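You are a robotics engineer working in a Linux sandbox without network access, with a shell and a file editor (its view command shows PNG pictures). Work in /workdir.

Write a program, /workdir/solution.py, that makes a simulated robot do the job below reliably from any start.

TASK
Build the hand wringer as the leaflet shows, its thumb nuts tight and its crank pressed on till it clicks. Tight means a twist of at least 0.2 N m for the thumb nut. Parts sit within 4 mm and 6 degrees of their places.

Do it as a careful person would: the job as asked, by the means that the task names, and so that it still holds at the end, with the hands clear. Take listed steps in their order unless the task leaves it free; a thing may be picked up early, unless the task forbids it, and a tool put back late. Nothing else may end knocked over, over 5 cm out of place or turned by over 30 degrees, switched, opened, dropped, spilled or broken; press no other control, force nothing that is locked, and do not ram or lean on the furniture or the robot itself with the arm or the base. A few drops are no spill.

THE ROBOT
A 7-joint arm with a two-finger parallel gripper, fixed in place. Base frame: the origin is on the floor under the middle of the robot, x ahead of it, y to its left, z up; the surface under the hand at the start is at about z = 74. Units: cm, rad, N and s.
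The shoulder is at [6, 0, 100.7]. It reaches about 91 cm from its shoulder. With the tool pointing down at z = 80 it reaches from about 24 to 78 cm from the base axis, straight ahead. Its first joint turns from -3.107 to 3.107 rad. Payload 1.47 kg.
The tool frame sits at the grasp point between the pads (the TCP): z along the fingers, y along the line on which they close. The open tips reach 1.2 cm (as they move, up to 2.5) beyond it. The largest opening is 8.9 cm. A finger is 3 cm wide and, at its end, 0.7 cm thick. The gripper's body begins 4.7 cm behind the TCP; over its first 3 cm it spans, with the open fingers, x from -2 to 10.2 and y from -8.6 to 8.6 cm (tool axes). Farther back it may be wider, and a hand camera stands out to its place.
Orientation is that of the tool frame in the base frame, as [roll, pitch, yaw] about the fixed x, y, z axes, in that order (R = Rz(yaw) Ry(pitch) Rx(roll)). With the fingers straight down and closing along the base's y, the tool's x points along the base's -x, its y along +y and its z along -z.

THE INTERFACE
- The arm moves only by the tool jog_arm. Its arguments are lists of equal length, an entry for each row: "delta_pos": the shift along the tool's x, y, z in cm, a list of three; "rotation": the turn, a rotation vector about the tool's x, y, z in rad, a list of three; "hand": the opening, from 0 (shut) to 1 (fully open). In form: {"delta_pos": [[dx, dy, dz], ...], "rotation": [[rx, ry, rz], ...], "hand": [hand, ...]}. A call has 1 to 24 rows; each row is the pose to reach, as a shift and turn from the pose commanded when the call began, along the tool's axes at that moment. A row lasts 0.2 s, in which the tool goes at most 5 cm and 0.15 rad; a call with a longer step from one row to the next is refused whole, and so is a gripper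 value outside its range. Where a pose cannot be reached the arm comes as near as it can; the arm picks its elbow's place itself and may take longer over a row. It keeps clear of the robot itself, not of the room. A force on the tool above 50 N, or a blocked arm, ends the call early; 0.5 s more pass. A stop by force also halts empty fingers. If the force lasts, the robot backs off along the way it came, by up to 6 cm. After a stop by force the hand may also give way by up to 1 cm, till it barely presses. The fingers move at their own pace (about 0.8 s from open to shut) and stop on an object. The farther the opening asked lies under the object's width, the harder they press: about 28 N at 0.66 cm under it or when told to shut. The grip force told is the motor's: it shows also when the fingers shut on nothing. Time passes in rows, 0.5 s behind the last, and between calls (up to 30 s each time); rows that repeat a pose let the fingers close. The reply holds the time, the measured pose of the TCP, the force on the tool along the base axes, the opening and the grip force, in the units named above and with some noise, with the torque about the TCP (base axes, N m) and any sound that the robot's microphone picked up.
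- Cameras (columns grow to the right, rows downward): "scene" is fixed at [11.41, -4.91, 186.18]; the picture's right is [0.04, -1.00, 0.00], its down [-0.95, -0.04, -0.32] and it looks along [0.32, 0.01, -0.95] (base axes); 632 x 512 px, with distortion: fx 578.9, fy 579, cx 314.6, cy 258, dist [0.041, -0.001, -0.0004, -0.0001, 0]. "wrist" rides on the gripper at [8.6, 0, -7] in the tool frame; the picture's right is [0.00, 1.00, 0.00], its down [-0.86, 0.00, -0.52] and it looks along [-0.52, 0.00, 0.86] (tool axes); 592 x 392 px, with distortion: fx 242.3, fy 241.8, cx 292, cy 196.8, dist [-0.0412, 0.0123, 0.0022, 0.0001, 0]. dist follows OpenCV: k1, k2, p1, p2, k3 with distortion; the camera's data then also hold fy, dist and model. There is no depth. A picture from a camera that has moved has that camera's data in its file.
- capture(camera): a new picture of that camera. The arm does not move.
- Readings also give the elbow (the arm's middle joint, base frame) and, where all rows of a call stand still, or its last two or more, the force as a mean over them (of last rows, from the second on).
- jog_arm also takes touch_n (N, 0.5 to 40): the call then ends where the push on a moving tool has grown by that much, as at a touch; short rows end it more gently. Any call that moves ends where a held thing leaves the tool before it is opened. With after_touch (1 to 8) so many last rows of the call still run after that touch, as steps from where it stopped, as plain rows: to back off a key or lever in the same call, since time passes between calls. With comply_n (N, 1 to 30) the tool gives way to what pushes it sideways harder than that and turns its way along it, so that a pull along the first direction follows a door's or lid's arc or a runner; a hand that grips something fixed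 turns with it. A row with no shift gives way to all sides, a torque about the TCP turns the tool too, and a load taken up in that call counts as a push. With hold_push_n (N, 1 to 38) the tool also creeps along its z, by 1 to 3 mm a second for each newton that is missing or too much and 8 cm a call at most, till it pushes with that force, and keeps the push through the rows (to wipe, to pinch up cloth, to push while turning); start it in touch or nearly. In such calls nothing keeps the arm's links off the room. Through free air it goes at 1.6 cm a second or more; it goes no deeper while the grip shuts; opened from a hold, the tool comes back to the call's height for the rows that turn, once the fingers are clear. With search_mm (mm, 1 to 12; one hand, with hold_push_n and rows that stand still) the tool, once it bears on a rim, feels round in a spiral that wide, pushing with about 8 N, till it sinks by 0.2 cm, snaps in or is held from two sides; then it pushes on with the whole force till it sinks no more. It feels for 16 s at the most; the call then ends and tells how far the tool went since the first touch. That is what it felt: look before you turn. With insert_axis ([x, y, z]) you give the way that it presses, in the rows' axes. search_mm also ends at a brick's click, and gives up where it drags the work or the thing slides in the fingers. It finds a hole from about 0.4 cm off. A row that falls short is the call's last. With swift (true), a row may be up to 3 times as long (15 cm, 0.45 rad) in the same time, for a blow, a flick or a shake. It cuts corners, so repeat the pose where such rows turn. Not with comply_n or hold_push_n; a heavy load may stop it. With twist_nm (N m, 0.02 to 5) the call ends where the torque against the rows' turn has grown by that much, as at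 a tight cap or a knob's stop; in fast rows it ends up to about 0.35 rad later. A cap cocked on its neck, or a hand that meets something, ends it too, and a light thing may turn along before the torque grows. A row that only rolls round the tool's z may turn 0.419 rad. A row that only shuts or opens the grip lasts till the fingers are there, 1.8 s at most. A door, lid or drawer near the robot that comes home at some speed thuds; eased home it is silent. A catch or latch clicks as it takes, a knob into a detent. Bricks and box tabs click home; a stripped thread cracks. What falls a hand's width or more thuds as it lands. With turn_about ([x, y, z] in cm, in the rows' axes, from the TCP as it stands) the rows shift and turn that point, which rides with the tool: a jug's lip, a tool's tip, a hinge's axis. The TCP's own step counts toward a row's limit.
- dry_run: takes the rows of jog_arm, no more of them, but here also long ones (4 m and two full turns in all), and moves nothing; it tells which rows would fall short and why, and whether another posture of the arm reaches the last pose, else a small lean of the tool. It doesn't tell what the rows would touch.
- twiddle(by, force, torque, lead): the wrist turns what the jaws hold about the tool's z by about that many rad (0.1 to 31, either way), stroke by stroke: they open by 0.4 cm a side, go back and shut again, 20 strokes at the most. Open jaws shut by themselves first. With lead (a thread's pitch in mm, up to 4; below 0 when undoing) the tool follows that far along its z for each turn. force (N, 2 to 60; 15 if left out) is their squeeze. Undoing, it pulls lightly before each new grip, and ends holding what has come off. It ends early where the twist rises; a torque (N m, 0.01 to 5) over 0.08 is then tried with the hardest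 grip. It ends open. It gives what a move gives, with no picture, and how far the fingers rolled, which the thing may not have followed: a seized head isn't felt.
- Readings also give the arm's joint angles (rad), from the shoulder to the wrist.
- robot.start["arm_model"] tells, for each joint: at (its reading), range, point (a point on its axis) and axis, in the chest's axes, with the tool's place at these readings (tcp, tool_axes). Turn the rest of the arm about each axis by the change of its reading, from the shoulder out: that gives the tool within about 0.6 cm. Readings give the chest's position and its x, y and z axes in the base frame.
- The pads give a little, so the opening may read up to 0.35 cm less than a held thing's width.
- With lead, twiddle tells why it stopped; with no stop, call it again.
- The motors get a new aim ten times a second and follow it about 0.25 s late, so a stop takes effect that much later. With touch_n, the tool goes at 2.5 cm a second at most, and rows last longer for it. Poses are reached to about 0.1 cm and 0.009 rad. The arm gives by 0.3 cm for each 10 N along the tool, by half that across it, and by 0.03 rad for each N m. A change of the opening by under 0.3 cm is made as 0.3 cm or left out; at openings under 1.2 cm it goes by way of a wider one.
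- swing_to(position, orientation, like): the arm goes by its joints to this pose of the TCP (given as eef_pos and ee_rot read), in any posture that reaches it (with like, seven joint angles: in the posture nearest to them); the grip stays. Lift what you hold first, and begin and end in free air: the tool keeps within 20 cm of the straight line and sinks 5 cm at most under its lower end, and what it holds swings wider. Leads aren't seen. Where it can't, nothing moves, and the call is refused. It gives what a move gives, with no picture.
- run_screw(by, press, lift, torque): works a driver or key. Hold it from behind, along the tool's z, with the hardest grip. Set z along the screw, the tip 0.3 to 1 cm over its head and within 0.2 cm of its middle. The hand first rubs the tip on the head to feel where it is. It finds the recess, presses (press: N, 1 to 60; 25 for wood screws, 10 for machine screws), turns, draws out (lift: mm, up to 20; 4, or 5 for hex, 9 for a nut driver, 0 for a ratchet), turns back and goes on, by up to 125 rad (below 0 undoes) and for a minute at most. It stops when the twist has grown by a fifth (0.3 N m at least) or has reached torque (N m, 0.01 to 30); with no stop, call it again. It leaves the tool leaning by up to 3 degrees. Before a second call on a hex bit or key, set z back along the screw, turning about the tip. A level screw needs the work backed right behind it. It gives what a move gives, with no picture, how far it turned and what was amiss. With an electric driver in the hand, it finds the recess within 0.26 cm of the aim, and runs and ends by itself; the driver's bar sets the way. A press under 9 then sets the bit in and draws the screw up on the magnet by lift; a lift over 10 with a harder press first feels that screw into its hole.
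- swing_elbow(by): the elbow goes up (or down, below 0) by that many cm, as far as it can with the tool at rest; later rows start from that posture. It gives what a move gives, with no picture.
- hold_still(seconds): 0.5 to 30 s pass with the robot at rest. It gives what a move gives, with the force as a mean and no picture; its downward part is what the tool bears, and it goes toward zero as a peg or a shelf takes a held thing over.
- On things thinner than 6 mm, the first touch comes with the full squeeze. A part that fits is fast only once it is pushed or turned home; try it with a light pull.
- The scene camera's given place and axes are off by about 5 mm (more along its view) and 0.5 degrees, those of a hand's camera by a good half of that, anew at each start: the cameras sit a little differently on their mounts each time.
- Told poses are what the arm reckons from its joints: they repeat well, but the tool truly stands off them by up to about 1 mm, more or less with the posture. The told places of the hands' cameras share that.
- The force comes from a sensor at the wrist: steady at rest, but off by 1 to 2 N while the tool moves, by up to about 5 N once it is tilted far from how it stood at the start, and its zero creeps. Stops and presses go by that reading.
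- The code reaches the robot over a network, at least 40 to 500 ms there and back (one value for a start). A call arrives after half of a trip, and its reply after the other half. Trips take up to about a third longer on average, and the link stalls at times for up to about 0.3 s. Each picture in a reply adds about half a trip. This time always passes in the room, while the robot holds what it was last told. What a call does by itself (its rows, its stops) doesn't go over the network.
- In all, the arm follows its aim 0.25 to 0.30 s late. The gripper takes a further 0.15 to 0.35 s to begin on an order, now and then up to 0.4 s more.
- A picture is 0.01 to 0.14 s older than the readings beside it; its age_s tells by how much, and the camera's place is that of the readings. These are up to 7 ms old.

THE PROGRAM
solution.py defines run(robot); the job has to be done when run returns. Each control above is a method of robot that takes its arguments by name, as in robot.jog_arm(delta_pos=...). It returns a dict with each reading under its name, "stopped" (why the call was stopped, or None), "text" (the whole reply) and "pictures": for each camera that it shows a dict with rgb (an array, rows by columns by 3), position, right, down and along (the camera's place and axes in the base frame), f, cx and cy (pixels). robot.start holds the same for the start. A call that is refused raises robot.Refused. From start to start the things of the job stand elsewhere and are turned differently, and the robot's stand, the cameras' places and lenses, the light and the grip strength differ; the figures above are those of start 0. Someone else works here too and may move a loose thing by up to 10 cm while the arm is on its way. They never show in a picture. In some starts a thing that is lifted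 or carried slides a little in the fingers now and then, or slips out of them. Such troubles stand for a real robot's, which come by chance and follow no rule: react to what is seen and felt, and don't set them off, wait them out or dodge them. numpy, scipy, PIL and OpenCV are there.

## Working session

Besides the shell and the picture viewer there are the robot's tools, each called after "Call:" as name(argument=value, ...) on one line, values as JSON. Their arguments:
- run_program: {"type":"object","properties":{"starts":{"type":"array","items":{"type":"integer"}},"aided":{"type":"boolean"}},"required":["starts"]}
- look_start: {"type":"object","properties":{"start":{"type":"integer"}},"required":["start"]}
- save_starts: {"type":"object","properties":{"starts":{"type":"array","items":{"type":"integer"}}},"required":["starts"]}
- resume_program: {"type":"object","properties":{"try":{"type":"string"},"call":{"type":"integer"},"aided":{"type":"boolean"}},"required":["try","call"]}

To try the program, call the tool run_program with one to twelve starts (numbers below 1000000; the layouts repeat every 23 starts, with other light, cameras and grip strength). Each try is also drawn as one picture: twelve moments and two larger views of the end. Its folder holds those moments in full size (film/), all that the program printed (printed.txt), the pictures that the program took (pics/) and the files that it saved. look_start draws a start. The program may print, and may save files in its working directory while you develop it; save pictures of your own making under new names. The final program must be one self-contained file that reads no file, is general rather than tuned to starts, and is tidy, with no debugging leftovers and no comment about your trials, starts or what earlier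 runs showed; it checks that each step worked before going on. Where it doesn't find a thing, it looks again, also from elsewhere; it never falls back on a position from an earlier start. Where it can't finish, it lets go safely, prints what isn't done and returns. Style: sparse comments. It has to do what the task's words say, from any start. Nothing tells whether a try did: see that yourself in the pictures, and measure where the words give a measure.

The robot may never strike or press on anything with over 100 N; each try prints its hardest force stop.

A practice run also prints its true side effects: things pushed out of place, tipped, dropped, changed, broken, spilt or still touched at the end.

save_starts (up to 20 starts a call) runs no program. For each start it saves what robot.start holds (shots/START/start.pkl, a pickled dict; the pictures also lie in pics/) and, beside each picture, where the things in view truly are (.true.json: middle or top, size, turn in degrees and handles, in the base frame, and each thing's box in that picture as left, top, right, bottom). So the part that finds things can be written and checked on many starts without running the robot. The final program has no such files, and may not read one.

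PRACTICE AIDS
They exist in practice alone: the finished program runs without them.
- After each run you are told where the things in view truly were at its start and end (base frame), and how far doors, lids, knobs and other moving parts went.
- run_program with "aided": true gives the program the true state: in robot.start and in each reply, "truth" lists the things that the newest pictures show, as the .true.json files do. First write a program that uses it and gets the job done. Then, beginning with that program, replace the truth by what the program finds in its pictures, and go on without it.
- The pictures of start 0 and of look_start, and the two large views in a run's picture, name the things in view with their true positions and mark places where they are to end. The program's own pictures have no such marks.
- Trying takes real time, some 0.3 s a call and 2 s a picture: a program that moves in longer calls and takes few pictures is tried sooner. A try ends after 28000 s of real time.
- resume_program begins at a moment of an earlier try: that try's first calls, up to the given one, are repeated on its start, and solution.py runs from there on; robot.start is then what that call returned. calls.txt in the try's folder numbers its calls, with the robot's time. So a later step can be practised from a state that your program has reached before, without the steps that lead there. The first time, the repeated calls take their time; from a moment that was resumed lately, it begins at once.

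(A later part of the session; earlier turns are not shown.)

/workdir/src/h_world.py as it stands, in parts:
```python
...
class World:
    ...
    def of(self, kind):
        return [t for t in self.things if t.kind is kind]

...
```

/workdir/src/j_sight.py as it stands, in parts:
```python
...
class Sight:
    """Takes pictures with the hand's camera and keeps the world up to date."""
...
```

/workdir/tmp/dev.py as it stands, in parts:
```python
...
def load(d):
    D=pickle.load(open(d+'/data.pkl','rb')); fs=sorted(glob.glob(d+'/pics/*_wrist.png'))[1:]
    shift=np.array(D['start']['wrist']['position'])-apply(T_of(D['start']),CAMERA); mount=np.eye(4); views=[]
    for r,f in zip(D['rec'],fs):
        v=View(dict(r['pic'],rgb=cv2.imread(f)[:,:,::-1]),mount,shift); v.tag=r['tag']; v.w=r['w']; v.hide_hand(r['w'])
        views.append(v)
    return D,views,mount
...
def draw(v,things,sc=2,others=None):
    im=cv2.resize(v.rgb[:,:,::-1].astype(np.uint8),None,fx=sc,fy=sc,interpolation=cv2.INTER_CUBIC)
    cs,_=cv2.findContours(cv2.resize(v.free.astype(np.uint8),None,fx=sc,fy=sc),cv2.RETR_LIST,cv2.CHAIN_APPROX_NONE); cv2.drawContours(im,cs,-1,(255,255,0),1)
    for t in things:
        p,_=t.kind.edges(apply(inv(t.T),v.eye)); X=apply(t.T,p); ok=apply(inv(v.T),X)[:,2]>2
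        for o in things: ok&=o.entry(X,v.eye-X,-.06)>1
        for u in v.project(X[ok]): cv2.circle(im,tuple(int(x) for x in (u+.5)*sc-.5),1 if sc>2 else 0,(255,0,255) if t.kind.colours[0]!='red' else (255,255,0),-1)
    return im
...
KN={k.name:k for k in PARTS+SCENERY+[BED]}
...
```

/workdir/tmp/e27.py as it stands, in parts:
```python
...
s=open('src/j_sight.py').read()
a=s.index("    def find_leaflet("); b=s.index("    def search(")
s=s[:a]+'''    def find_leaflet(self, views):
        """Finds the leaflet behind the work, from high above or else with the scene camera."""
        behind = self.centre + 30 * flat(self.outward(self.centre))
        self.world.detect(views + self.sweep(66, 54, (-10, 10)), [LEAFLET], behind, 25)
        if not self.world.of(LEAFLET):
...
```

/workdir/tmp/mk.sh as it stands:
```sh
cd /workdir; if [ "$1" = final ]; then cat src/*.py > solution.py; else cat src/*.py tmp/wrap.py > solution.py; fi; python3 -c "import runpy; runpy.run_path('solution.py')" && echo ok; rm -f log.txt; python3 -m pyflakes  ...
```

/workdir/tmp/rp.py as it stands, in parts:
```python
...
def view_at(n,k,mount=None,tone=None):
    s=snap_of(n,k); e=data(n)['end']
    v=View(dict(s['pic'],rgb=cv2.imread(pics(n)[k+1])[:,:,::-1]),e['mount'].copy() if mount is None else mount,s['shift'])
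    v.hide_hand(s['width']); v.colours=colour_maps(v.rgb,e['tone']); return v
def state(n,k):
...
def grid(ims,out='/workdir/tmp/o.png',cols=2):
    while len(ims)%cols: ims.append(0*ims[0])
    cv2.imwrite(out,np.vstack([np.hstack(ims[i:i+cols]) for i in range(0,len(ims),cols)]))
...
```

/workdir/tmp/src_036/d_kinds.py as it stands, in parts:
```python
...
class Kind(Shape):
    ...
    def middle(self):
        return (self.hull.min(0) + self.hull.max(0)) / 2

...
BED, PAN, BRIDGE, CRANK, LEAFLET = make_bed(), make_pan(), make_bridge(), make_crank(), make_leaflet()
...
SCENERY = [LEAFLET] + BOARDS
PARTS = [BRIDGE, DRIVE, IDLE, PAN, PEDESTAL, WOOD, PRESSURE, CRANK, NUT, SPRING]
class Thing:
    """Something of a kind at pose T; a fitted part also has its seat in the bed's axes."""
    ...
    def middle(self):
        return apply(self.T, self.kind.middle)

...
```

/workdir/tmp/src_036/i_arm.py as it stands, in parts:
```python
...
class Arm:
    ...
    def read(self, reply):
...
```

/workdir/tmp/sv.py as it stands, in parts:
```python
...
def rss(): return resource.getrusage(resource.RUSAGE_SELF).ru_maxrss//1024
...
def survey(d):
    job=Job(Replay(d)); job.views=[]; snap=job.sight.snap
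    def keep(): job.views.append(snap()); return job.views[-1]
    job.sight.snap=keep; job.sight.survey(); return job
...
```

Call:
run_program(starts=[23004,441011,50610,255511,700004,800020,700012,700006], aided=true)

```text
start 23004: the program ran to its end; ended at 60 s after 22 calls; force stops 0; side effects: none; picture: runs/041_start23004/film.png
truly, at the start (base frame, cm): wringer bed middle [26.9, 44.4, 82.5], turned 48.0 degrees; drip pan middle [4.6, 71.8, 75.7], turned 45.0 degrees; pedestal block middle [38.0, 18.5, 77.4], turned 43.0 degrees; wooden block middle [41.9, 22.4, 76.9], turned 43.0 degrees; pressure block middle [71.1, 19.4, 76.3], turned 28.0 degrees; pedestal block middle [46.8, 9.8, 77.4], turned 47.0 degrees; wooden block middle [50.7, 13.7, 76.9], turned 47.0 degrees; pressure block middle [54.6, 17.5, 76.7], turned 47.0 degrees; drive roller middle [14.3, 62.3, 76.9], turned -45.0 degrees; idle roller middle [9.2, 67.1, 76.9], turned -45.0 degrees; wringer bridge middle [-1.1, 77.4, 76.2], turned 45.0 degrees; pressure spring middle [30.7, 19.5, 75.2], turned -144.0 degrees; pressure spring middle [65.4, 28.2, 76.1], turned -40.0 degrees; pressure spring middle [48.2, 25.2, 76.1], turned -178.0 degrees; pressure spring middle [65.0, 18.5, 76.1], turned -179.0 degrees; thumb nut middle [48.8, 36.8, 75.7], turned 46.0 degrees
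truly, at the end (base frame, cm): wringer bed middle [26.9, 44.4, 82.5], turned 48.0 degrees; drip pan middle [4.6, 71.8, 75.7], turned 45.0 degrees; pedestal block middle [38.0, 18.5, 77.4], turned 43.0 degrees; wooden block middle [41.9, 22.4, 76.9], turned 43.0 degrees; pressure block middle [71.1, 19.4, 76.3], turned 28.0 degrees; pedestal block middle [46.8, 9.8, 77.4], turned 47.0 degrees; wooden block middle [50.7, 13.7, 76.9], turned 47.0 degrees; pressure block middle [54.6, 17.5, 76.7], turned 47.0 degrees; drive roller middle [14.3, 62.3, 76.9], turned -45.0 degrees; idle roller middle [9.2, 67.1, 76.9], turned -45.0 degrees; wringer bridge middle [-1.1, 77.4, 76.2], turned 45.0 degrees; pressure spring middle [30.7, 19.5, 75.2], turned -144.0 degrees; pressure spring middle [65.4, 28.2, 76.1], turned -40.0 degrees; pressure spring middle [48.2, 25.2, 76.1], turned -178.0 degrees; pressure spring middle [65.0, 18.5, 76.1], turned -179.0 degrees; thumb nut middle [48.8, 36.8, 75.7], turned 46.0 degrees

start 441011: the program ran to its end; ended at 57 s after 22 calls; force stops 0; side effects: none; picture: runs/041_start441011/film.png
truly, at the start (base frame, cm): wringer bed middle [49.0, 12.0, 82.5], turned 158.0 degrees; drip pan middle [49.0, 47.5, 75.7], turned 0.0 degrees; pedestal block middle [35.0, -13.8, 77.4], turned -2.0 degrees; wooden block middle [38.6, -36.9, 76.5], turned 1.0 degrees; pressure block middle [46.0, -13.8, 76.7], turned -2.0 degrees; pedestal block middle [35.0, -26.2, 77.4], turned 2.0 degrees; wooden block middle [40.5, -26.2, 76.9], turned 2.0 degrees; pressure block middle [46.0, -26.2, 76.7], turned 2.0 degrees; drive roller middle [49.2, 33.9, 76.9], turned -90.0 degrees; idle roller middle [49.0, 40.9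, 76.9], turned -90.0 degrees; wringer bridge middle [49.0, 55.5, 76.2], turned 0.0 degrees; pressure spring middle [30.0, -25.5, 75.2], turned 157.0 degrees; pressure spring middle [51.9, -19.3, 76.1], turned -125.0 degrees; pressure spring middle [49.7, -26.0, 76.1], turned 2.0 degrees; pressure spring middle [53.3, -32.9, 76.1], turned -103.0 degrees; thumb nut middle [52.4, -7.6, 75.7], turned -140.0 degrees
truly, at the end (base frame, cm): wringer bed middle [49.0, 12.0, 82.5], turned 158.0 degrees; drip pan middle [49.0, 47.5, 75.7], turned 0.0 degrees; pedestal block middle [35.0, -13.8, 77.4], turned -2.0 degrees; wooden block middle [38.6, -36.9, 76.5], turned 1.0 degrees; pressure block middle [46.0, -13.8, 76.7], turned -2.0 degrees; pedestal block middle [35.0, -26.2, 77.4], turned 2.0 degrees; wooden block middle [40.5, -26.2, 76.9], turned 2.0 degrees; pressure block middle [46.0, -26.2, 76.7], turned 2.0 degrees; drive roller middle [49.2, 33.9, 76.9], turned -90.0 degrees; idle roller middle [49.0, 40.9, 76.9], turned -90.0 degrees; wringer bridge middle [49.0, 55.5, 76.2], turned 0.0 degrees; pressure spring middle [30.0, -25.5, 75.2], turned 157.0 degrees; pressure spring middle [51.9, -19.3, 76.1], turned -125.0 degrees; pressure spring middle [49.7, -26.0, 76.1], turned 2.0 degrees; pressure spring middle [53.3, -32.9, 76.1], turned -103.0 degrees; thumb nut middle [52.4, -7.6, 75.7], turned -140.0 degrees

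start 50610: the program ran to its end; ended at 55 s after 22 calls; force stops 0; side effects: none; picture: runs/041_start50610/film.png
truly, at the start (base frame, cm): wringer bed middle [29.0, 31.9, 82.5], turned -34.0 degrees; drip pan middle [8.4, 63.2, 75.7], turned 45.0 degrees; pedestal block middle [45.1, 11.5, 77.4], turned 43.0 degrees; wooden block middle [49.0, 15.4, 76.9], turned 43.0 degrees; pressure block middle [52.9, 19.2, 76.7], turned 43.0 degrees; pedestal block middle [53.9, 2.7, 77.4], turned 47.0 degrees; wooden block middle [57.8, 6.6, 76.9], turned 47.0 degrees; pressure block middle [61.7, 10.5, 76.7], turned 47.0 degrees; drive roller middle [18.1, 53.7, 76.9], turned -45.0 degrees; idle roller middle [13.1, 58.5, 76.9], turned -45.0 degrees; wringer bridge middle [2.8, 68.9, 76.2], turned 45.0 degrees; pressure spring middle [50.2, -0.6, 75.2], turned 170.0 degrees; pressure spring middle [73.5, 19.7, 76.1], turned -37.0 degrees; pressure spring middle [70.1, 17.1, 76.1], turned 168.0 degrees; pressure spring middle [63.4, -0.7, 75.2], turned -57.0 degrees; thumb nut middle [54.4, 27.9, 75.7], turned -44.0 degrees
truly, at the end (base frame, cm): wringer bed middle [29.0, 31.9, 82.5], turned -34.0 degrees; drip pan middle [8.4, 63.2, 75.7], turned 45.0 degrees; pedestal block middle [45.1, 11.5, 77.4], turned 43.0 degrees; wooden block middle [49.0, 15.4, 76.9], turned 43.0 degrees; pressure block middle [52.9, 19.2, 76.7], turned 43.0 degrees; pedestal block middle [53.9, 2.7, 77.4], turned 47.0 degrees; wooden block middle [57.8, 6.6, 76.9], turned 47.0 degrees; pressure block middle [61.7, 10.5, 76.7], turned 47.0 degrees; drive roller middle [18.1, 53.7, 76.9], turned -45.0 degrees; idle roller middle [13.1, 58.5, 76.9], turned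 -45.0 degrees; wringer bridge middle [2.8, 68.9, 76.2], turned 45.0 degrees; pressure spring middle [50.2, -0.6, 75.2], turned 170.0 degrees; pressure spring middle [73.5, 19.7, 76.1], turned -37.0 degrees; pressure spring middle [70.1, 17.1, 76.1], turned 168.0 degrees; pressure spring middle [63.4, -0.7, 75.2], turned -57.0 degrees; thumb nut middle [54.4, 27.9, 75.7], turned -44.0 degrees

start 255511: the program ran to its end; ended at 53 s after 21 calls; force stops 0; side effects: none; picture: runs/041_start255511/film.png
truly, at the start (base frame, cm): wringer bed middle [26.9, 44.4, 82.5], turned 48.0 degrees; drip pan middle [4.6, 71.8, 75.7], turned 45.0 degrees; pedestal block middle [38.0, 18.5, 77.4], turned 43.0 degrees; wooden block middle [41.9, 22.4, 76.9], turned 43.0 degrees; pressure block middle [71.1, 19.4, 76.3], turned 28.0 degrees; pedestal block middle [46.8, 9.8, 77.4], turned 47.0 degrees; wooden block middle [50.7, 13.7, 76.9], turned 47.0 degrees; pressure block middle [54.6, 17.5, 76.7], turned 47.0 degrees; drive roller middle [14.3, 62.3, 76.9], turned -45.0 degrees; idle roller middle [9.2, 67.1, 76.9], turned -45.0 degrees; wringer bridge middle [-1.1, 77.4, 76.2], turned 45.0 degrees; pressure spring middle [30.7, 19.5, 75.2], turned -144.0 degrees; pressure spring middle [65.4, 28.2, 76.1], turned -40.0 degrees; pressure spring middle [48.2, 25.2, 76.1], turned -178.0 degrees; pressure spring middle [65.0, 18.5, 76.1], turned -179.0 degrees; thumb nut middle [48.8, 36.8, 75.7], turned 46.0 degrees
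truly, at the end (base frame, cm): wringer bed middle [26.9, 44.4, 82.5], turned 48.0 degrees; drip pan middle [4.6, 71.8, 75.7], turned 45.0 degrees; pedestal block middle [38.0, 18.5, 77.4], turned 43.0 degrees; wooden block middle [41.9, 22.4, 76.9], turned 43.0 degrees; pressure block middle [71.1, 19.4, 76.3], turned 28.0 degrees; pedestal block middle [46.8, 9.8, 77.4], turned 47.0 degrees; wooden block middle [50.7, 13.7, 76.9], turned 47.0 degrees; pressure block middle [54.6, 17.5, 76.7], turned 47.0 degrees; drive roller middle [14.3, 62.3, 76.9], turned -45.0 degrees; idle roller middle [9.2, 67.1, 76.9], turned -45.0 degrees; wringer bridge middle [-1.1, 77.4, 76.2], turned 45.0 degrees; pressure spring middle [30.7, 19.5, 75.2], turned -144.0 degrees; pressure spring middle [65.4, 28.2, 76.1], turned -40.0 degrees; pressure spring middle [48.2, 25.2, 76.1], turned -178.0 degrees; pressure spring middle [65.0, 18.5, 76.1], turned -179.0 degrees; thumb nut middle [48.8, 36.8, 75.7], turned 46.0 degrees

start 700004: the program ran to its end; ended at 53 s after 21 calls; force stops 0; side effects: none; picture: runs/041_start700004/film.png
truly, at the start (base frame, cm): wringer bed middle [33.7, 37.7, 82.5], turned -179.0 degrees; drip pan middle [9.0, 64.9, 75.7], turned 44.0 degrees; pedestal block middle [45.1, 11.5, 77.4], turned 43.0 degrees; wooden block middle [49.0, 15.4, 76.9], turned 43.0 degrees; pressure block middle [52.9, 19.2, 76.7], turned 43.0 degrees; pedestal block middle [53.9, 2.7, 77.4], turned 47.0 degrees; wooden block middle [56.4, 5.6, 76.9], turned 44.0 degrees; pressure block middle [61.7, 10.5, 76.7], turned 47.0 degrees; drive roller middle [18.6, 55.3, 76.9], turned -46.0 degrees; idle roller middle [13.6, 60.2, 76.9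], turned -46.0 degrees; wringer bridge middle [3.4, 70.6, 76.2], turned 44.0 degrees; pressure spring middle [43.7, 22.8, 75.2], turned 179.0 degrees; pressure spring middle [59.6, 17.8, 76.1], turned 109.0 degrees; pressure spring middle [73.0, 20.6, 76.1], turned 127.0 degrees; pressure spring middle [70.2, 4.1, 75.2], turned 24.0 degrees; thumb nut middle [52.1, 27.2, 75.7], turned 54.0 degrees
truly, at the end (base frame, cm): wringer bed middle [33.7, 37.7, 82.5], turned -179.0 degrees; drip pan middle [9.0, 64.9, 75.7], turned 44.0 degrees; pedestal block middle [45.1, 11.5, 77.4], turned 43.0 degrees; wooden block middle [49.0, 15.4, 76.9], turned 43.0 degrees; pressure block middle [52.9, 19.2, 76.7], turned 43.0 degrees; pedestal block middle [53.9, 2.7, 77.4], turned 47.0 degrees; wooden block middle [56.4, 5.6, 76.9], turned 44.0 degrees; pressure block middle [61.7, 10.5, 76.7], turned 47.0 degrees; drive roller middle [18.6, 55.3, 76.9], turned -46.0 degrees; idle roller middle [13.6, 60.2, 76.9], turned -46.0 degrees; wringer bridge middle [3.4, 70.6, 76.2], turned 44.0 degrees; pressure spring middle [43.7, 22.8, 75.2], turned 179.0 degrees; pressure spring middle [59.6, 17.8, 76.1], turned 109.0 degrees; pressure spring middle [73.0, 20.6, 76.1], turned 127.0 degrees; pressure spring middle [70.2, 4.1, 75.2], turned 24.0 degrees; thumb nut middle [52.1, 27.2, 75.7], turned 54.0 degrees

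start 800020: the program ran to its end; ended at 58 s after 21 calls; force stops 0; side effects: none; picture: runs/041_start800020/film.png
truly, at the start (base frame, cm): wringer bed middle [41.7, 7.1, 82.5], turned 0.0 degrees; drip pan middle [48.1, 51.8, 75.7], turned 1.0 degrees; pedestal block middle [35.0, -8.8, 77.4], turned -2.0 degrees; wooden block middle [40.5, -8.8, 76.9], turned -2.0 degrees; pressure block middle [39.3, -31.3, 75.8], turned -87.0 degrees; pedestal block middle [33.8, -20.8, 77.4], turned -110.0 degrees; wooden block middle [40.5, -21.2, 76.9], turned 2.0 degrees; pressure block middle [46.0, -21.2, 76.7], turned 2.0 degrees; drive roller middle [48.5, 38.2, 76.9], turned -89.0 degrees; idle roller middle [48.2, 45.2, 76.9], turned -89.0 degrees; wringer bridge middle [47.9, 59.8, 76.2], turned 1.0 degrees; pressure spring middle [46.0, -3.7, 76.1], turned 116.0 degrees; pressure spring middle [51.0, -21.4, 76.1], turned -158.0 degrees; pressure spring middle [47.1, -14.2, 76.1], turned 168.0 degrees; pressure spring middle [57.1, -32.0, 75.2], turned 5.0 degrees; thumb nut middle [55.4, -4.0, 75.7], turned -134.0 degrees
truly, at the end (base frame, cm): wringer bed middle [41.7, 7.1, 82.5], turned 0.0 degrees; drip pan middle [48.1, 51.8, 75.7], turned 1.0 degrees; pedestal block middle [35.0, -8.8, 77.4], turned -2.0 degrees; wooden block middle [40.5, -8.8, 76.9], turned -2.0 degrees; pressure block middle [39.3, -31.3, 75.8], turned -87.0 degrees; pedestal block middle [33.8, -20.8, 77.4], turned -110.0 degrees; wooden block middle [40.5, -21.2, 76.9], turned 2.0 degrees; pressure block middle [46.0, -21.2, 76.7], turned 2.0 degrees; drive roller middle [48.5, 38.2, 76.9], turned -89.0 degrees; idle roller middle [48.2, 45.2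, 76.9], turned -89.0 degrees; wringer bridge middle [47.9, 59.8, 76.2], turned 1.0 degrees; pressure spring middle [46.0, -3.7, 76.1], turned 116.0 degrees; pressure spring middle [51.0, -21.4, 76.1], turned -158.0 degrees; pressure spring middle [47.1, -14.2, 76.1], turned 168.0 degrees; pressure spring middle [57.1, -32.0, 75.2], turned 5.0 degrees; thumb nut middle [55.4, -4.0, 75.7], turned -134.0 degrees

start 700012: the program ran to its end; ended at 54 s after 21 calls; force stops 0; side effects: none; picture: runs/041_start700012/film.png
truly, at the start (base frame, cm): wringer bed middle [34.1, 46.0, 82.5], turned 126.0 degrees; drip pan middle [15.2, 75.3, 75.7], turned 45.0 degrees; pedestal block middle [48.6, 22.1, 77.4], turned 43.0 degrees; wooden block middle [52.5, 26.0, 76.9], turned 43.0 degrees; pressure block middle [69.1, 10.8, 76.3], turned 51.0 degrees; pedestal block middle [57.4, 13.3, 77.4], turned 47.0 degrees; wooden block middle [61.3, 17.2, 76.9], turned 47.0 degrees; pressure block middle [65.2, 21.1, 76.7], turned 47.0 degrees; drive roller middle [24.9, 65.8, 76.9], turned -45.0 degrees; idle roller middle [19.9, 70.6, 76.9], turned -45.0 degrees; wringer bridge middle [9.5, 81.0, 76.2], turned 45.0 degrees; pressure spring middle [54.3, 10.5, 75.2], turned -57.0 degrees; pressure spring middle [62.4, 31.6, 76.1], turned -45.0 degrees; pressure spring middle [65.8, 25.7, 76.1], turned 117.0 degrees; pressure spring middle [77.9, 27.2, 76.1], turned -111.0 degrees; thumb nut middle [42.6, 27.7, 74.8], turned -122.0 degrees
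truly, at the end (base frame, cm): wringer bed middle [34.1, 46.0, 82.5], turned 126.0 degrees; drip pan middle [15.2, 75.3, 75.7], turned 45.0 degrees; pedestal block middle [48.6, 22.1, 77.4], turned 43.0 degrees; wooden block middle [52.5, 26.0, 76.9], turned 43.0 degrees; pressure block middle [69.1, 10.8, 76.3], turned 51.0 degrees; pedestal block middle [57.4, 13.3, 77.4], turned 47.0 degrees; wooden block middle [61.3, 17.2, 76.9], turned 47.0 degrees; pressure block middle [65.2, 21.1, 76.7], turned 47.0 degrees; drive roller middle [24.9, 65.8, 76.9], turned -45.0 degrees; idle roller middle [19.9, 70.6, 76.9], turned -45.0 degrees; wringer bridge middle [9.5, 81.0, 76.2], turned 45.0 degrees; pressure spring middle [54.3, 10.5, 75.2], turned -57.0 degrees; pressure spring middle [62.4, 31.6, 76.1], turned -45.0 degrees; pressure spring middle [65.8, 25.7, 76.1], turned 117.0 degrees; pressure spring middle [77.9, 27.2, 76.1], turned -111.0 degrees; thumb nut middle [42.6, 27.7, 74.8], turned -122.0 degrees

start 700006: the program ran to its end; ended at 49 s after 21 calls; force stops 0; side effects: none; picture: runs/041_start700006/film.png
truly, at the start (base frame, cm): wringer bed middle [29.7, 38.8, 82.5], turned 122.0 degrees; drip pan middle [9.6, 70.7, 75.7], turned 42.0 degrees; pedestal block middle [45.1, 18.5, 77.4], turned 43.0 degrees; wooden block middle [49.0, 22.4, 76.9], turned 43.0 degrees; pressure block middle [76.6, 17.6, 76.3], turned -167.0 degrees; pedestal block middle [53.9, 9.8, 77.4], turned 47.0 degrees; wooden block middle [57.8, 13.7, 76.9], turned 47.0 degrees; pressure block middle [61.7, 17.5, 76.7], turned 47.0 degrees; drive roller middle [18.9, 60.7, 76.9], turned -48.0 degrees; idle roller middle [14.1, 65.8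, 76.9], turned -48.0 degrees; wringer bridge middle [4.3, 76.6, 76.2], turned 42.0 degrees; pressure spring middle [53.9, 40.0, 75.2], turned 125.0 degrees; pressure spring middle [57.1, 23.5, 76.1], turned -168.0 degrees; pressure spring middle [74.5, 27.9, 76.1], turned 86.0 degrees; pressure spring middle [72.8, 25.1, 76.1], turned -142.0 degrees; thumb nut middle [58.5, 35.9, 75.7], turned -45.0 degrees
truly, at the end (base frame, cm): wringer bed middle [29.7, 38.8, 82.5], turned 122.0 degrees; drip pan middle [9.6, 70.7, 75.7], turned 42.0 degrees; pedestal block middle [45.1, 18.5, 77.4], turned 43.0 degrees; wooden block middle [49.0, 22.4, 76.9], turned 43.0 degrees; pressure block middle [76.6, 17.6, 76.3], turned -167.0 degrees; pedestal block middle [53.9, 9.8, 77.4], turned 47.0 degrees; wooden block middle [57.8, 13.7, 76.9], turned 47.0 degrees; pressure block middle [61.7, 17.5, 76.7], turned 47.0 degrees; drive roller middle [18.9, 60.7, 76.9], turned -48.0 degrees; idle roller middle [14.1, 65.8, 76.9], turned -48.0 degrees; wringer bridge middle [4.3, 76.6, 76.2], turned 42.0 degrees; pressure spring middle [53.9, 40.0, 75.2], turned 125.0 degrees; pressure spring middle [57.1, 23.5, 76.1], turned -168.0 degrees; pressure spring middle [74.5, 27.9, 76.1], turned 86.0 degrees; pressure spring middle [72.8, 25.1, 76.1], turned -142.0 degrees; thumb nut middle [58.5, 35.9, 75.7], turned -45.0 degrees
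```

```bash
cd /workdir && bash tmp/mk.sh; ls -d runs/0{37,38,39,40}_* 2>/dev/null | head -3; for d in runs/041_*; do echo $d $(tail -1 $d/log.txt) scenes $(ls $d/pics/*scene.png | wc -l) things $(grep -c ' yaw ' $d/log.txt); grep -h 'leaflet' $d/log.txt | cut -c1-80; done; cat > tmp/lf3.py <<'EOF'
__name__='x'
exec(open('/workdir/tmp/rp.py').read())
ims=[]
for n in (23004,700012,441011,800020):
    j=state(n,0); ims.append(draw(view_at(n,6),j.world.of(LEAFLET),1))
grid(ims)
EOF
python3 tmp/lf3.py
```

```text
ok
runs/041_start23004 END real 117 cpu 25 rss 234 scenes 1 things 25
   leaflet [46.97 65.58 86.92] yaw 45.2 tilt 30.0 s0.58 
runs/041_start255511 END real 118 cpu 26 rss 235 scenes 1 things 24
   leaflet [47.43 65.79 86.94] yaw 45.1 tilt 29.9 s0.46 
runs/041_start441011 END real 117 cpu 26 rss 234 scenes 1 things 25
   leaflet [74.6  12.94 87.03] yaw -0.1 tilt 29.9 s0.69 
runs/041_start50610 END real 124 cpu 26 rss 234 scenes 1 things 23
   leaflet [54.41 58.59 87.11] yaw 45.0 tilt 29.6 s0.70 
runs/041_start700004 END real 123 cpu 26 rss 234 scenes 1 things 24
   leaflet [54.21 58.49 87.06] yaw 45.0 tilt 29.8 s0.69 
runs/041_start700006 END real 114 cpu 26 rss 233 scenes 1 things 23
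   leaflet [54.55 65.57 87.  ] yaw 44.9 tilt 29.8 s0.65 
runs/041_start700012 END real 116 cpu 25 rss 235 scenes 1 things 23
   leaflet [57.76 69.23 87.  ] yaw 45.3 tilt 29.9 s0.60 
runs/041_start800020 END real 126 cpu 26 rss 233 scenes 1 things 25
   leaflet [74.67 18.01 86.96] yaw 0.2 tilt 29.9 s0.66 
```

View /workdir/tmp/o.png

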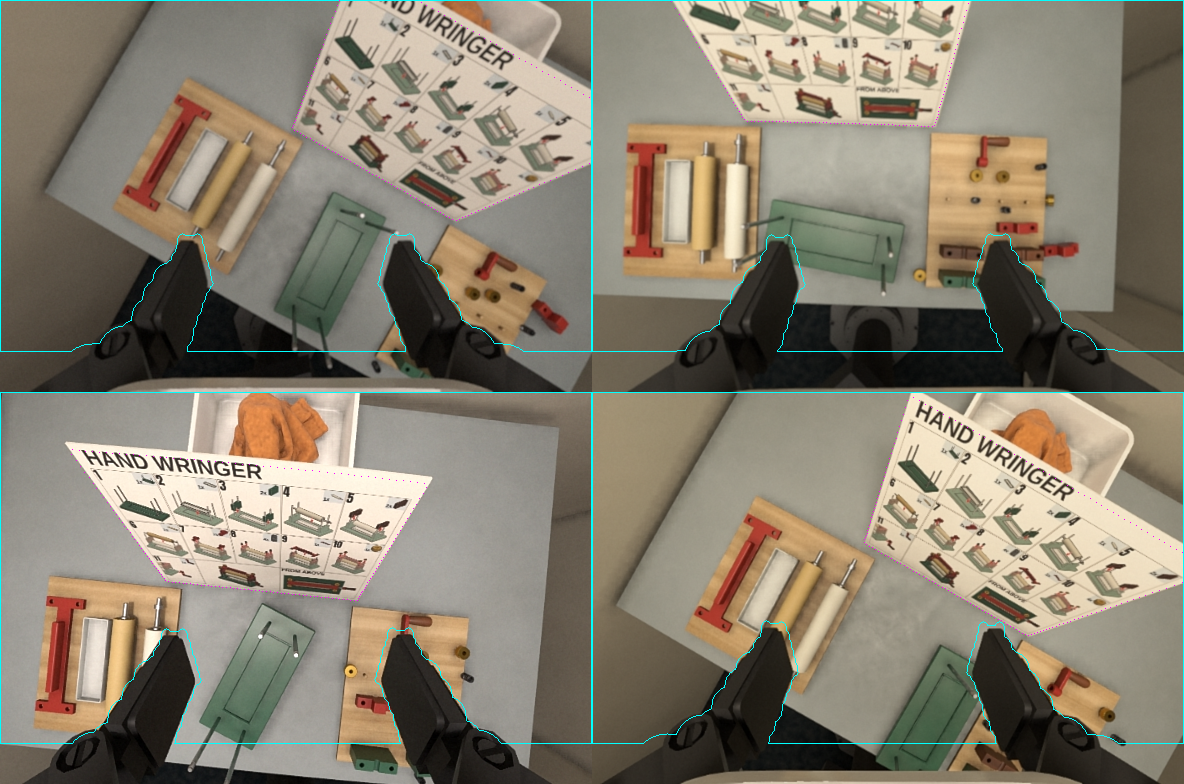

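```bash
cd /workdir && export OMP_NUM_THREADS=1 OPENBLAS_NUM_THREADS=1 && cat > tmp/svall2.py <<'EOF'
# as svall, for recordings without the high views: the leaflet is taken from the old result
__name__='x'
exec(open('/workdir/tmp/sv.py').read())
import gc
OLD=pickle.load(open('/workdir/tmp/sv_old_%s.pkl'%sys.argv[1],'rb')); REF=pickle.load(open('/workdir/tmp/leaflets.pkl','rb'))
def fl(s,views): s.world.things.append(Thing(LEAFLET,REF[n%23][0]))
Sight.find_leaflet=fl
same=0
for d,(old,t0,mount,_) in OLD.items():
    n=int(d.split('start')[1]); t=time.process_time(); job=survey(d); new=job.world.things
    old=[Thing(KN[a],T) for a,T,s in old if a!='leaflet' or 1]; sc={id(o):x[2] for o,x in zip(old,OLD[d][0])}
    near=lambda a,B:any(b.kind is a.kind and np.linalg.norm(a.middle-b.middle)<(.4 if a.kind is not LEAFLET else 6) for b in B)
    gone=['%s%s %.2f'%(o.kind.name[:5],o.middle.round(),sc[id(o)]) for o in old if not near(o,new)]; come=['%s%s %.2f'%(o.kind.name[:5],o.middle.round(),o.score) for o in new if not near(o,old)]
    short=[k.name for k in PARTS+SCENERY if len(job.world.of(k))<k.count]
    if gone or come or short: print(n,'gone',gone[:4],'new',come[:4],'short',short,flush=True)
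    else: same+=1
    job=None; gc.collect()
print('same',same,'rss',rss())
EOF
(python3 tmp/svall2.py 0 > tmp/a.txt 2>&1 &); python3 tmp/svall2.py 1 | cut -c1-220; sleep 15; cut -c1-220 tmp/a.txt
```

```text
275 gone ['sprin[28. 17. 75.] 0.27'] new ['sprin[27. 18. 75.] 0.30'] short []
283 gone ['sprin[40. 19. 75.] 0.29'] new ['sprin[40. 19. 75.] 0.27', 'sprin[42. 17. 75.] 0.26'] short []
289 gone ['sprin[74. 52. 75.] 0.43', 'sprin[73. 51. 75.] 0.26'] new ['sprin[73. 51. 75.] 0.45'] short []
304 gone ['sprin[12. 39. 75.] 0.26'] new ['sprin[11. 41. 75.] 0.27'] short []
307 gone ['thumb[ 32. -39.  75.] 0.44'] new ['thumb[ 33. -39.  75.] 0.45'] short []
309 gone ['rolle[10. 61. 74.] 0.38'] new ['rolle[ 9. 61. 74.] 0.31', 'sprin[-14.  81.  75.] 0.28'] short []
322 gone ['sprin[ 31. -66.  75.] 0.25'] new ['sprin[ 27. -62.  75.] 0.25', 'sprin[ 37. -66.  75.] 0.25'] short []
333 gone ['sprin[ 27. -16.  75.] 0.32'] new ['sprin[ 26. -18.  75.] 0.27'] short []
339 gone [] new ['sprin[37.  8. 75.] 0.25'] short []
341 gone ['sprin[16. 35. 75.] 0.29'] new ['sprin[38. 13. 75.] 0.29'] short []
343 gone ['sprin[73. 51. 75.] 0.26'] new ['sprin[22. 30. 75.] 0.26'] short ['thumb nut']
348 gone ['sprin[ 27. -16.  75.] 0.26'] new ['sprin[ 27. -28.  75.] 0.32'] short []
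353 gone [] new ['sprin[27. 13. 75.] 0.40', 'sprin[ 26. -33.  75.] 0.28'] short []
355 gone [] new ['sprin[12. 32. 75.] 0.27'] short []
359 gone ['sprin[38. 20. 75.] 0.26'] new ['sprin[39. 19. 75.] 0.28'] short []
23004 gone ['leafl[ 4. 59. 87.] 0.82', 'bridg[-2. 78. 75.] 0.78', 'idle [ 9. 68. 76.] 0.54', 'press[71. 19. 77.] 0.49'] new ['rolle[ 6. 70. 74.] 0.47', 'leafl[47. 66. 87.] 0.00', 'bridg[-1. 77. 76.] 0.75', 'idle [ 9. 67.
same 10 rss 245
Still running in the background as job /tmp/bash_jobs.1000/22e9bb3e95a3 (pid 16125).
```

```bash
cd /workdir && cat tmp/a.txt | head -60; cat tmp/mk.sh; wc -l src/*.py; ps aux | grep python | head
```

```text
272 gone ['sprin[13. 39. 75.] 0.28', 'sprin[44.  8. 75.] 0.27'] new ['sprin[13. 39. 75.] 0.29', 'sprin[48.  4. 75.] 0.31'] short []
274 gone [] new [] short ['thumb nut']
287 gone ['sprin[ 27. -27.  75.] 0.32'] new ['sprin[ 27. -16.  75.] 0.27'] short []
291 gone ['sprin[27. 29. 75.] 0.27'] new ['sprin[ 27. -15.  75.] 0.25', 'sprin[27. 17. 75.] 0.33'] short []
301 gone ['sprin[44.  1. 75.] 0.26'] new ['sprin[44. -0. 75.] 0.32'] short []
308 gone [] new ['thumb[52. -7. 75.] 0.25', 'sprin[ 74. -51.  75.] 0.28'] short []
311 gone ['sprin[42. 17. 75.] 0.30'] new ['sprin[41. 18. 75.] 0.31'] short []
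329 gone ['thumb[75. 20. 75.] 0.35'] new ['thumb[75. 20. 75.] 0.31', 'sprin[40. 19. 75.] 0.26'] short []
337 gone ['sprin[ 31. -27.  76.] 0.33', 'sprin[27. 34. 75.] 0.27'] new ['sprin[ 27. -39.  75.] 0.25', 'sprin[ 29. -61.  75.] 0.29'] short []
340 gone ['sprin[ 31. -61.  75.] 0.25'] new [] short []
344 gone ['sprin[41.  4. 75.] 0.26'] new ['sprin[27. 18. 75.] 0.25', 'sprin[25. 20. 75.] 0.26'] short []
347 gone [] new ['sprin[24. 21. 75.] 0.26'] short []
349 gone [] new ['sprin[88. 15. 75.] 0.25'] short []
354 gone ['sprin[ 31. -27.  76.] 0.26'] new ['sprin[ 35. -31.  76.] 0.27'] short []
50610 gone ['sprin[50. -1. 75.] 0.51'] new ['sprin[50. -1. 75.] 0.57'] short []
same 11 rss 242
cd /workdir; if [ "$1" = final ]; then cat src/*.py > solution.py; else cat src/*.py tmp/wrap.py > solution.py; fi; python3 -c "import runpy; runpy.run_path('solution.py')" && echo ok; rm -f log.txt; python3 -m pyflakes solution.py 2>/dev/null | head
   105 src/a_base.py
    76 src/b_kin.py
   101 src/c_shape.py
   256 src/d_kinds.py
    42 src/e2_colour.py
    88 src/e_view.py
   216 src/f_fit.py
    87 src/g_find.py
   188 src/h_world.py
   194 src/i_arm.py
   243 src/j_sight.py
   275 src/k_plan.py
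   444 src/l_job.py
  2315 total
agent    16157  0.0  0.0   4320  2652 ?        S    02:09   0:00 grep python
```

```bash
cd /workdir && bash tmp/mk.sh final && awk 'length>120' solution.py | wc -l && grep -n "#" solution.py | head -60; grep -n "open(\|pickle\|truth\|print(" solution.py | head -20; cp solution.py tmp/final_042.py; rm -rf tmp/src_042; cp -r src tmp/src_042; md5sum solution.py
```

```text
ok
0
285:# The closing direction (None: any across the part's axis), the width, where the fingertips may go
286:# (spots on the part, with shifts across the fingers and along them), and the extra cost of a makeshift grip.
1594:        # These far views are less exact than the close ones before, and count only if the bed has clearly moved.
1601:# A pose for a part, the heights from which it may be let go, and the hand's way in and out as shifts from there.
1780:                # The longer the search goes on, the more another plan has to gain.
1875:# The nuts' pitch in mm, their twist in N m, and the angle from a rod's tip down to the bridge.
1878:# The leaflet's steps: each part with its seat in the bed's axes.
2154:        # Blocks that come down on a roller's shaft keep outward, off its shoulder.
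2171:        # A part that is well onto its rods may be left to fall the last bit.
2263:                print("A thumb nut was not found tight when it was tried again.")
2314:        print(f"Not done ({why}): " + ", ".join(kind.name for kind, _ in job.todo))
7fa7f7deb6745268e6001aa0e7075375  solution.py
```

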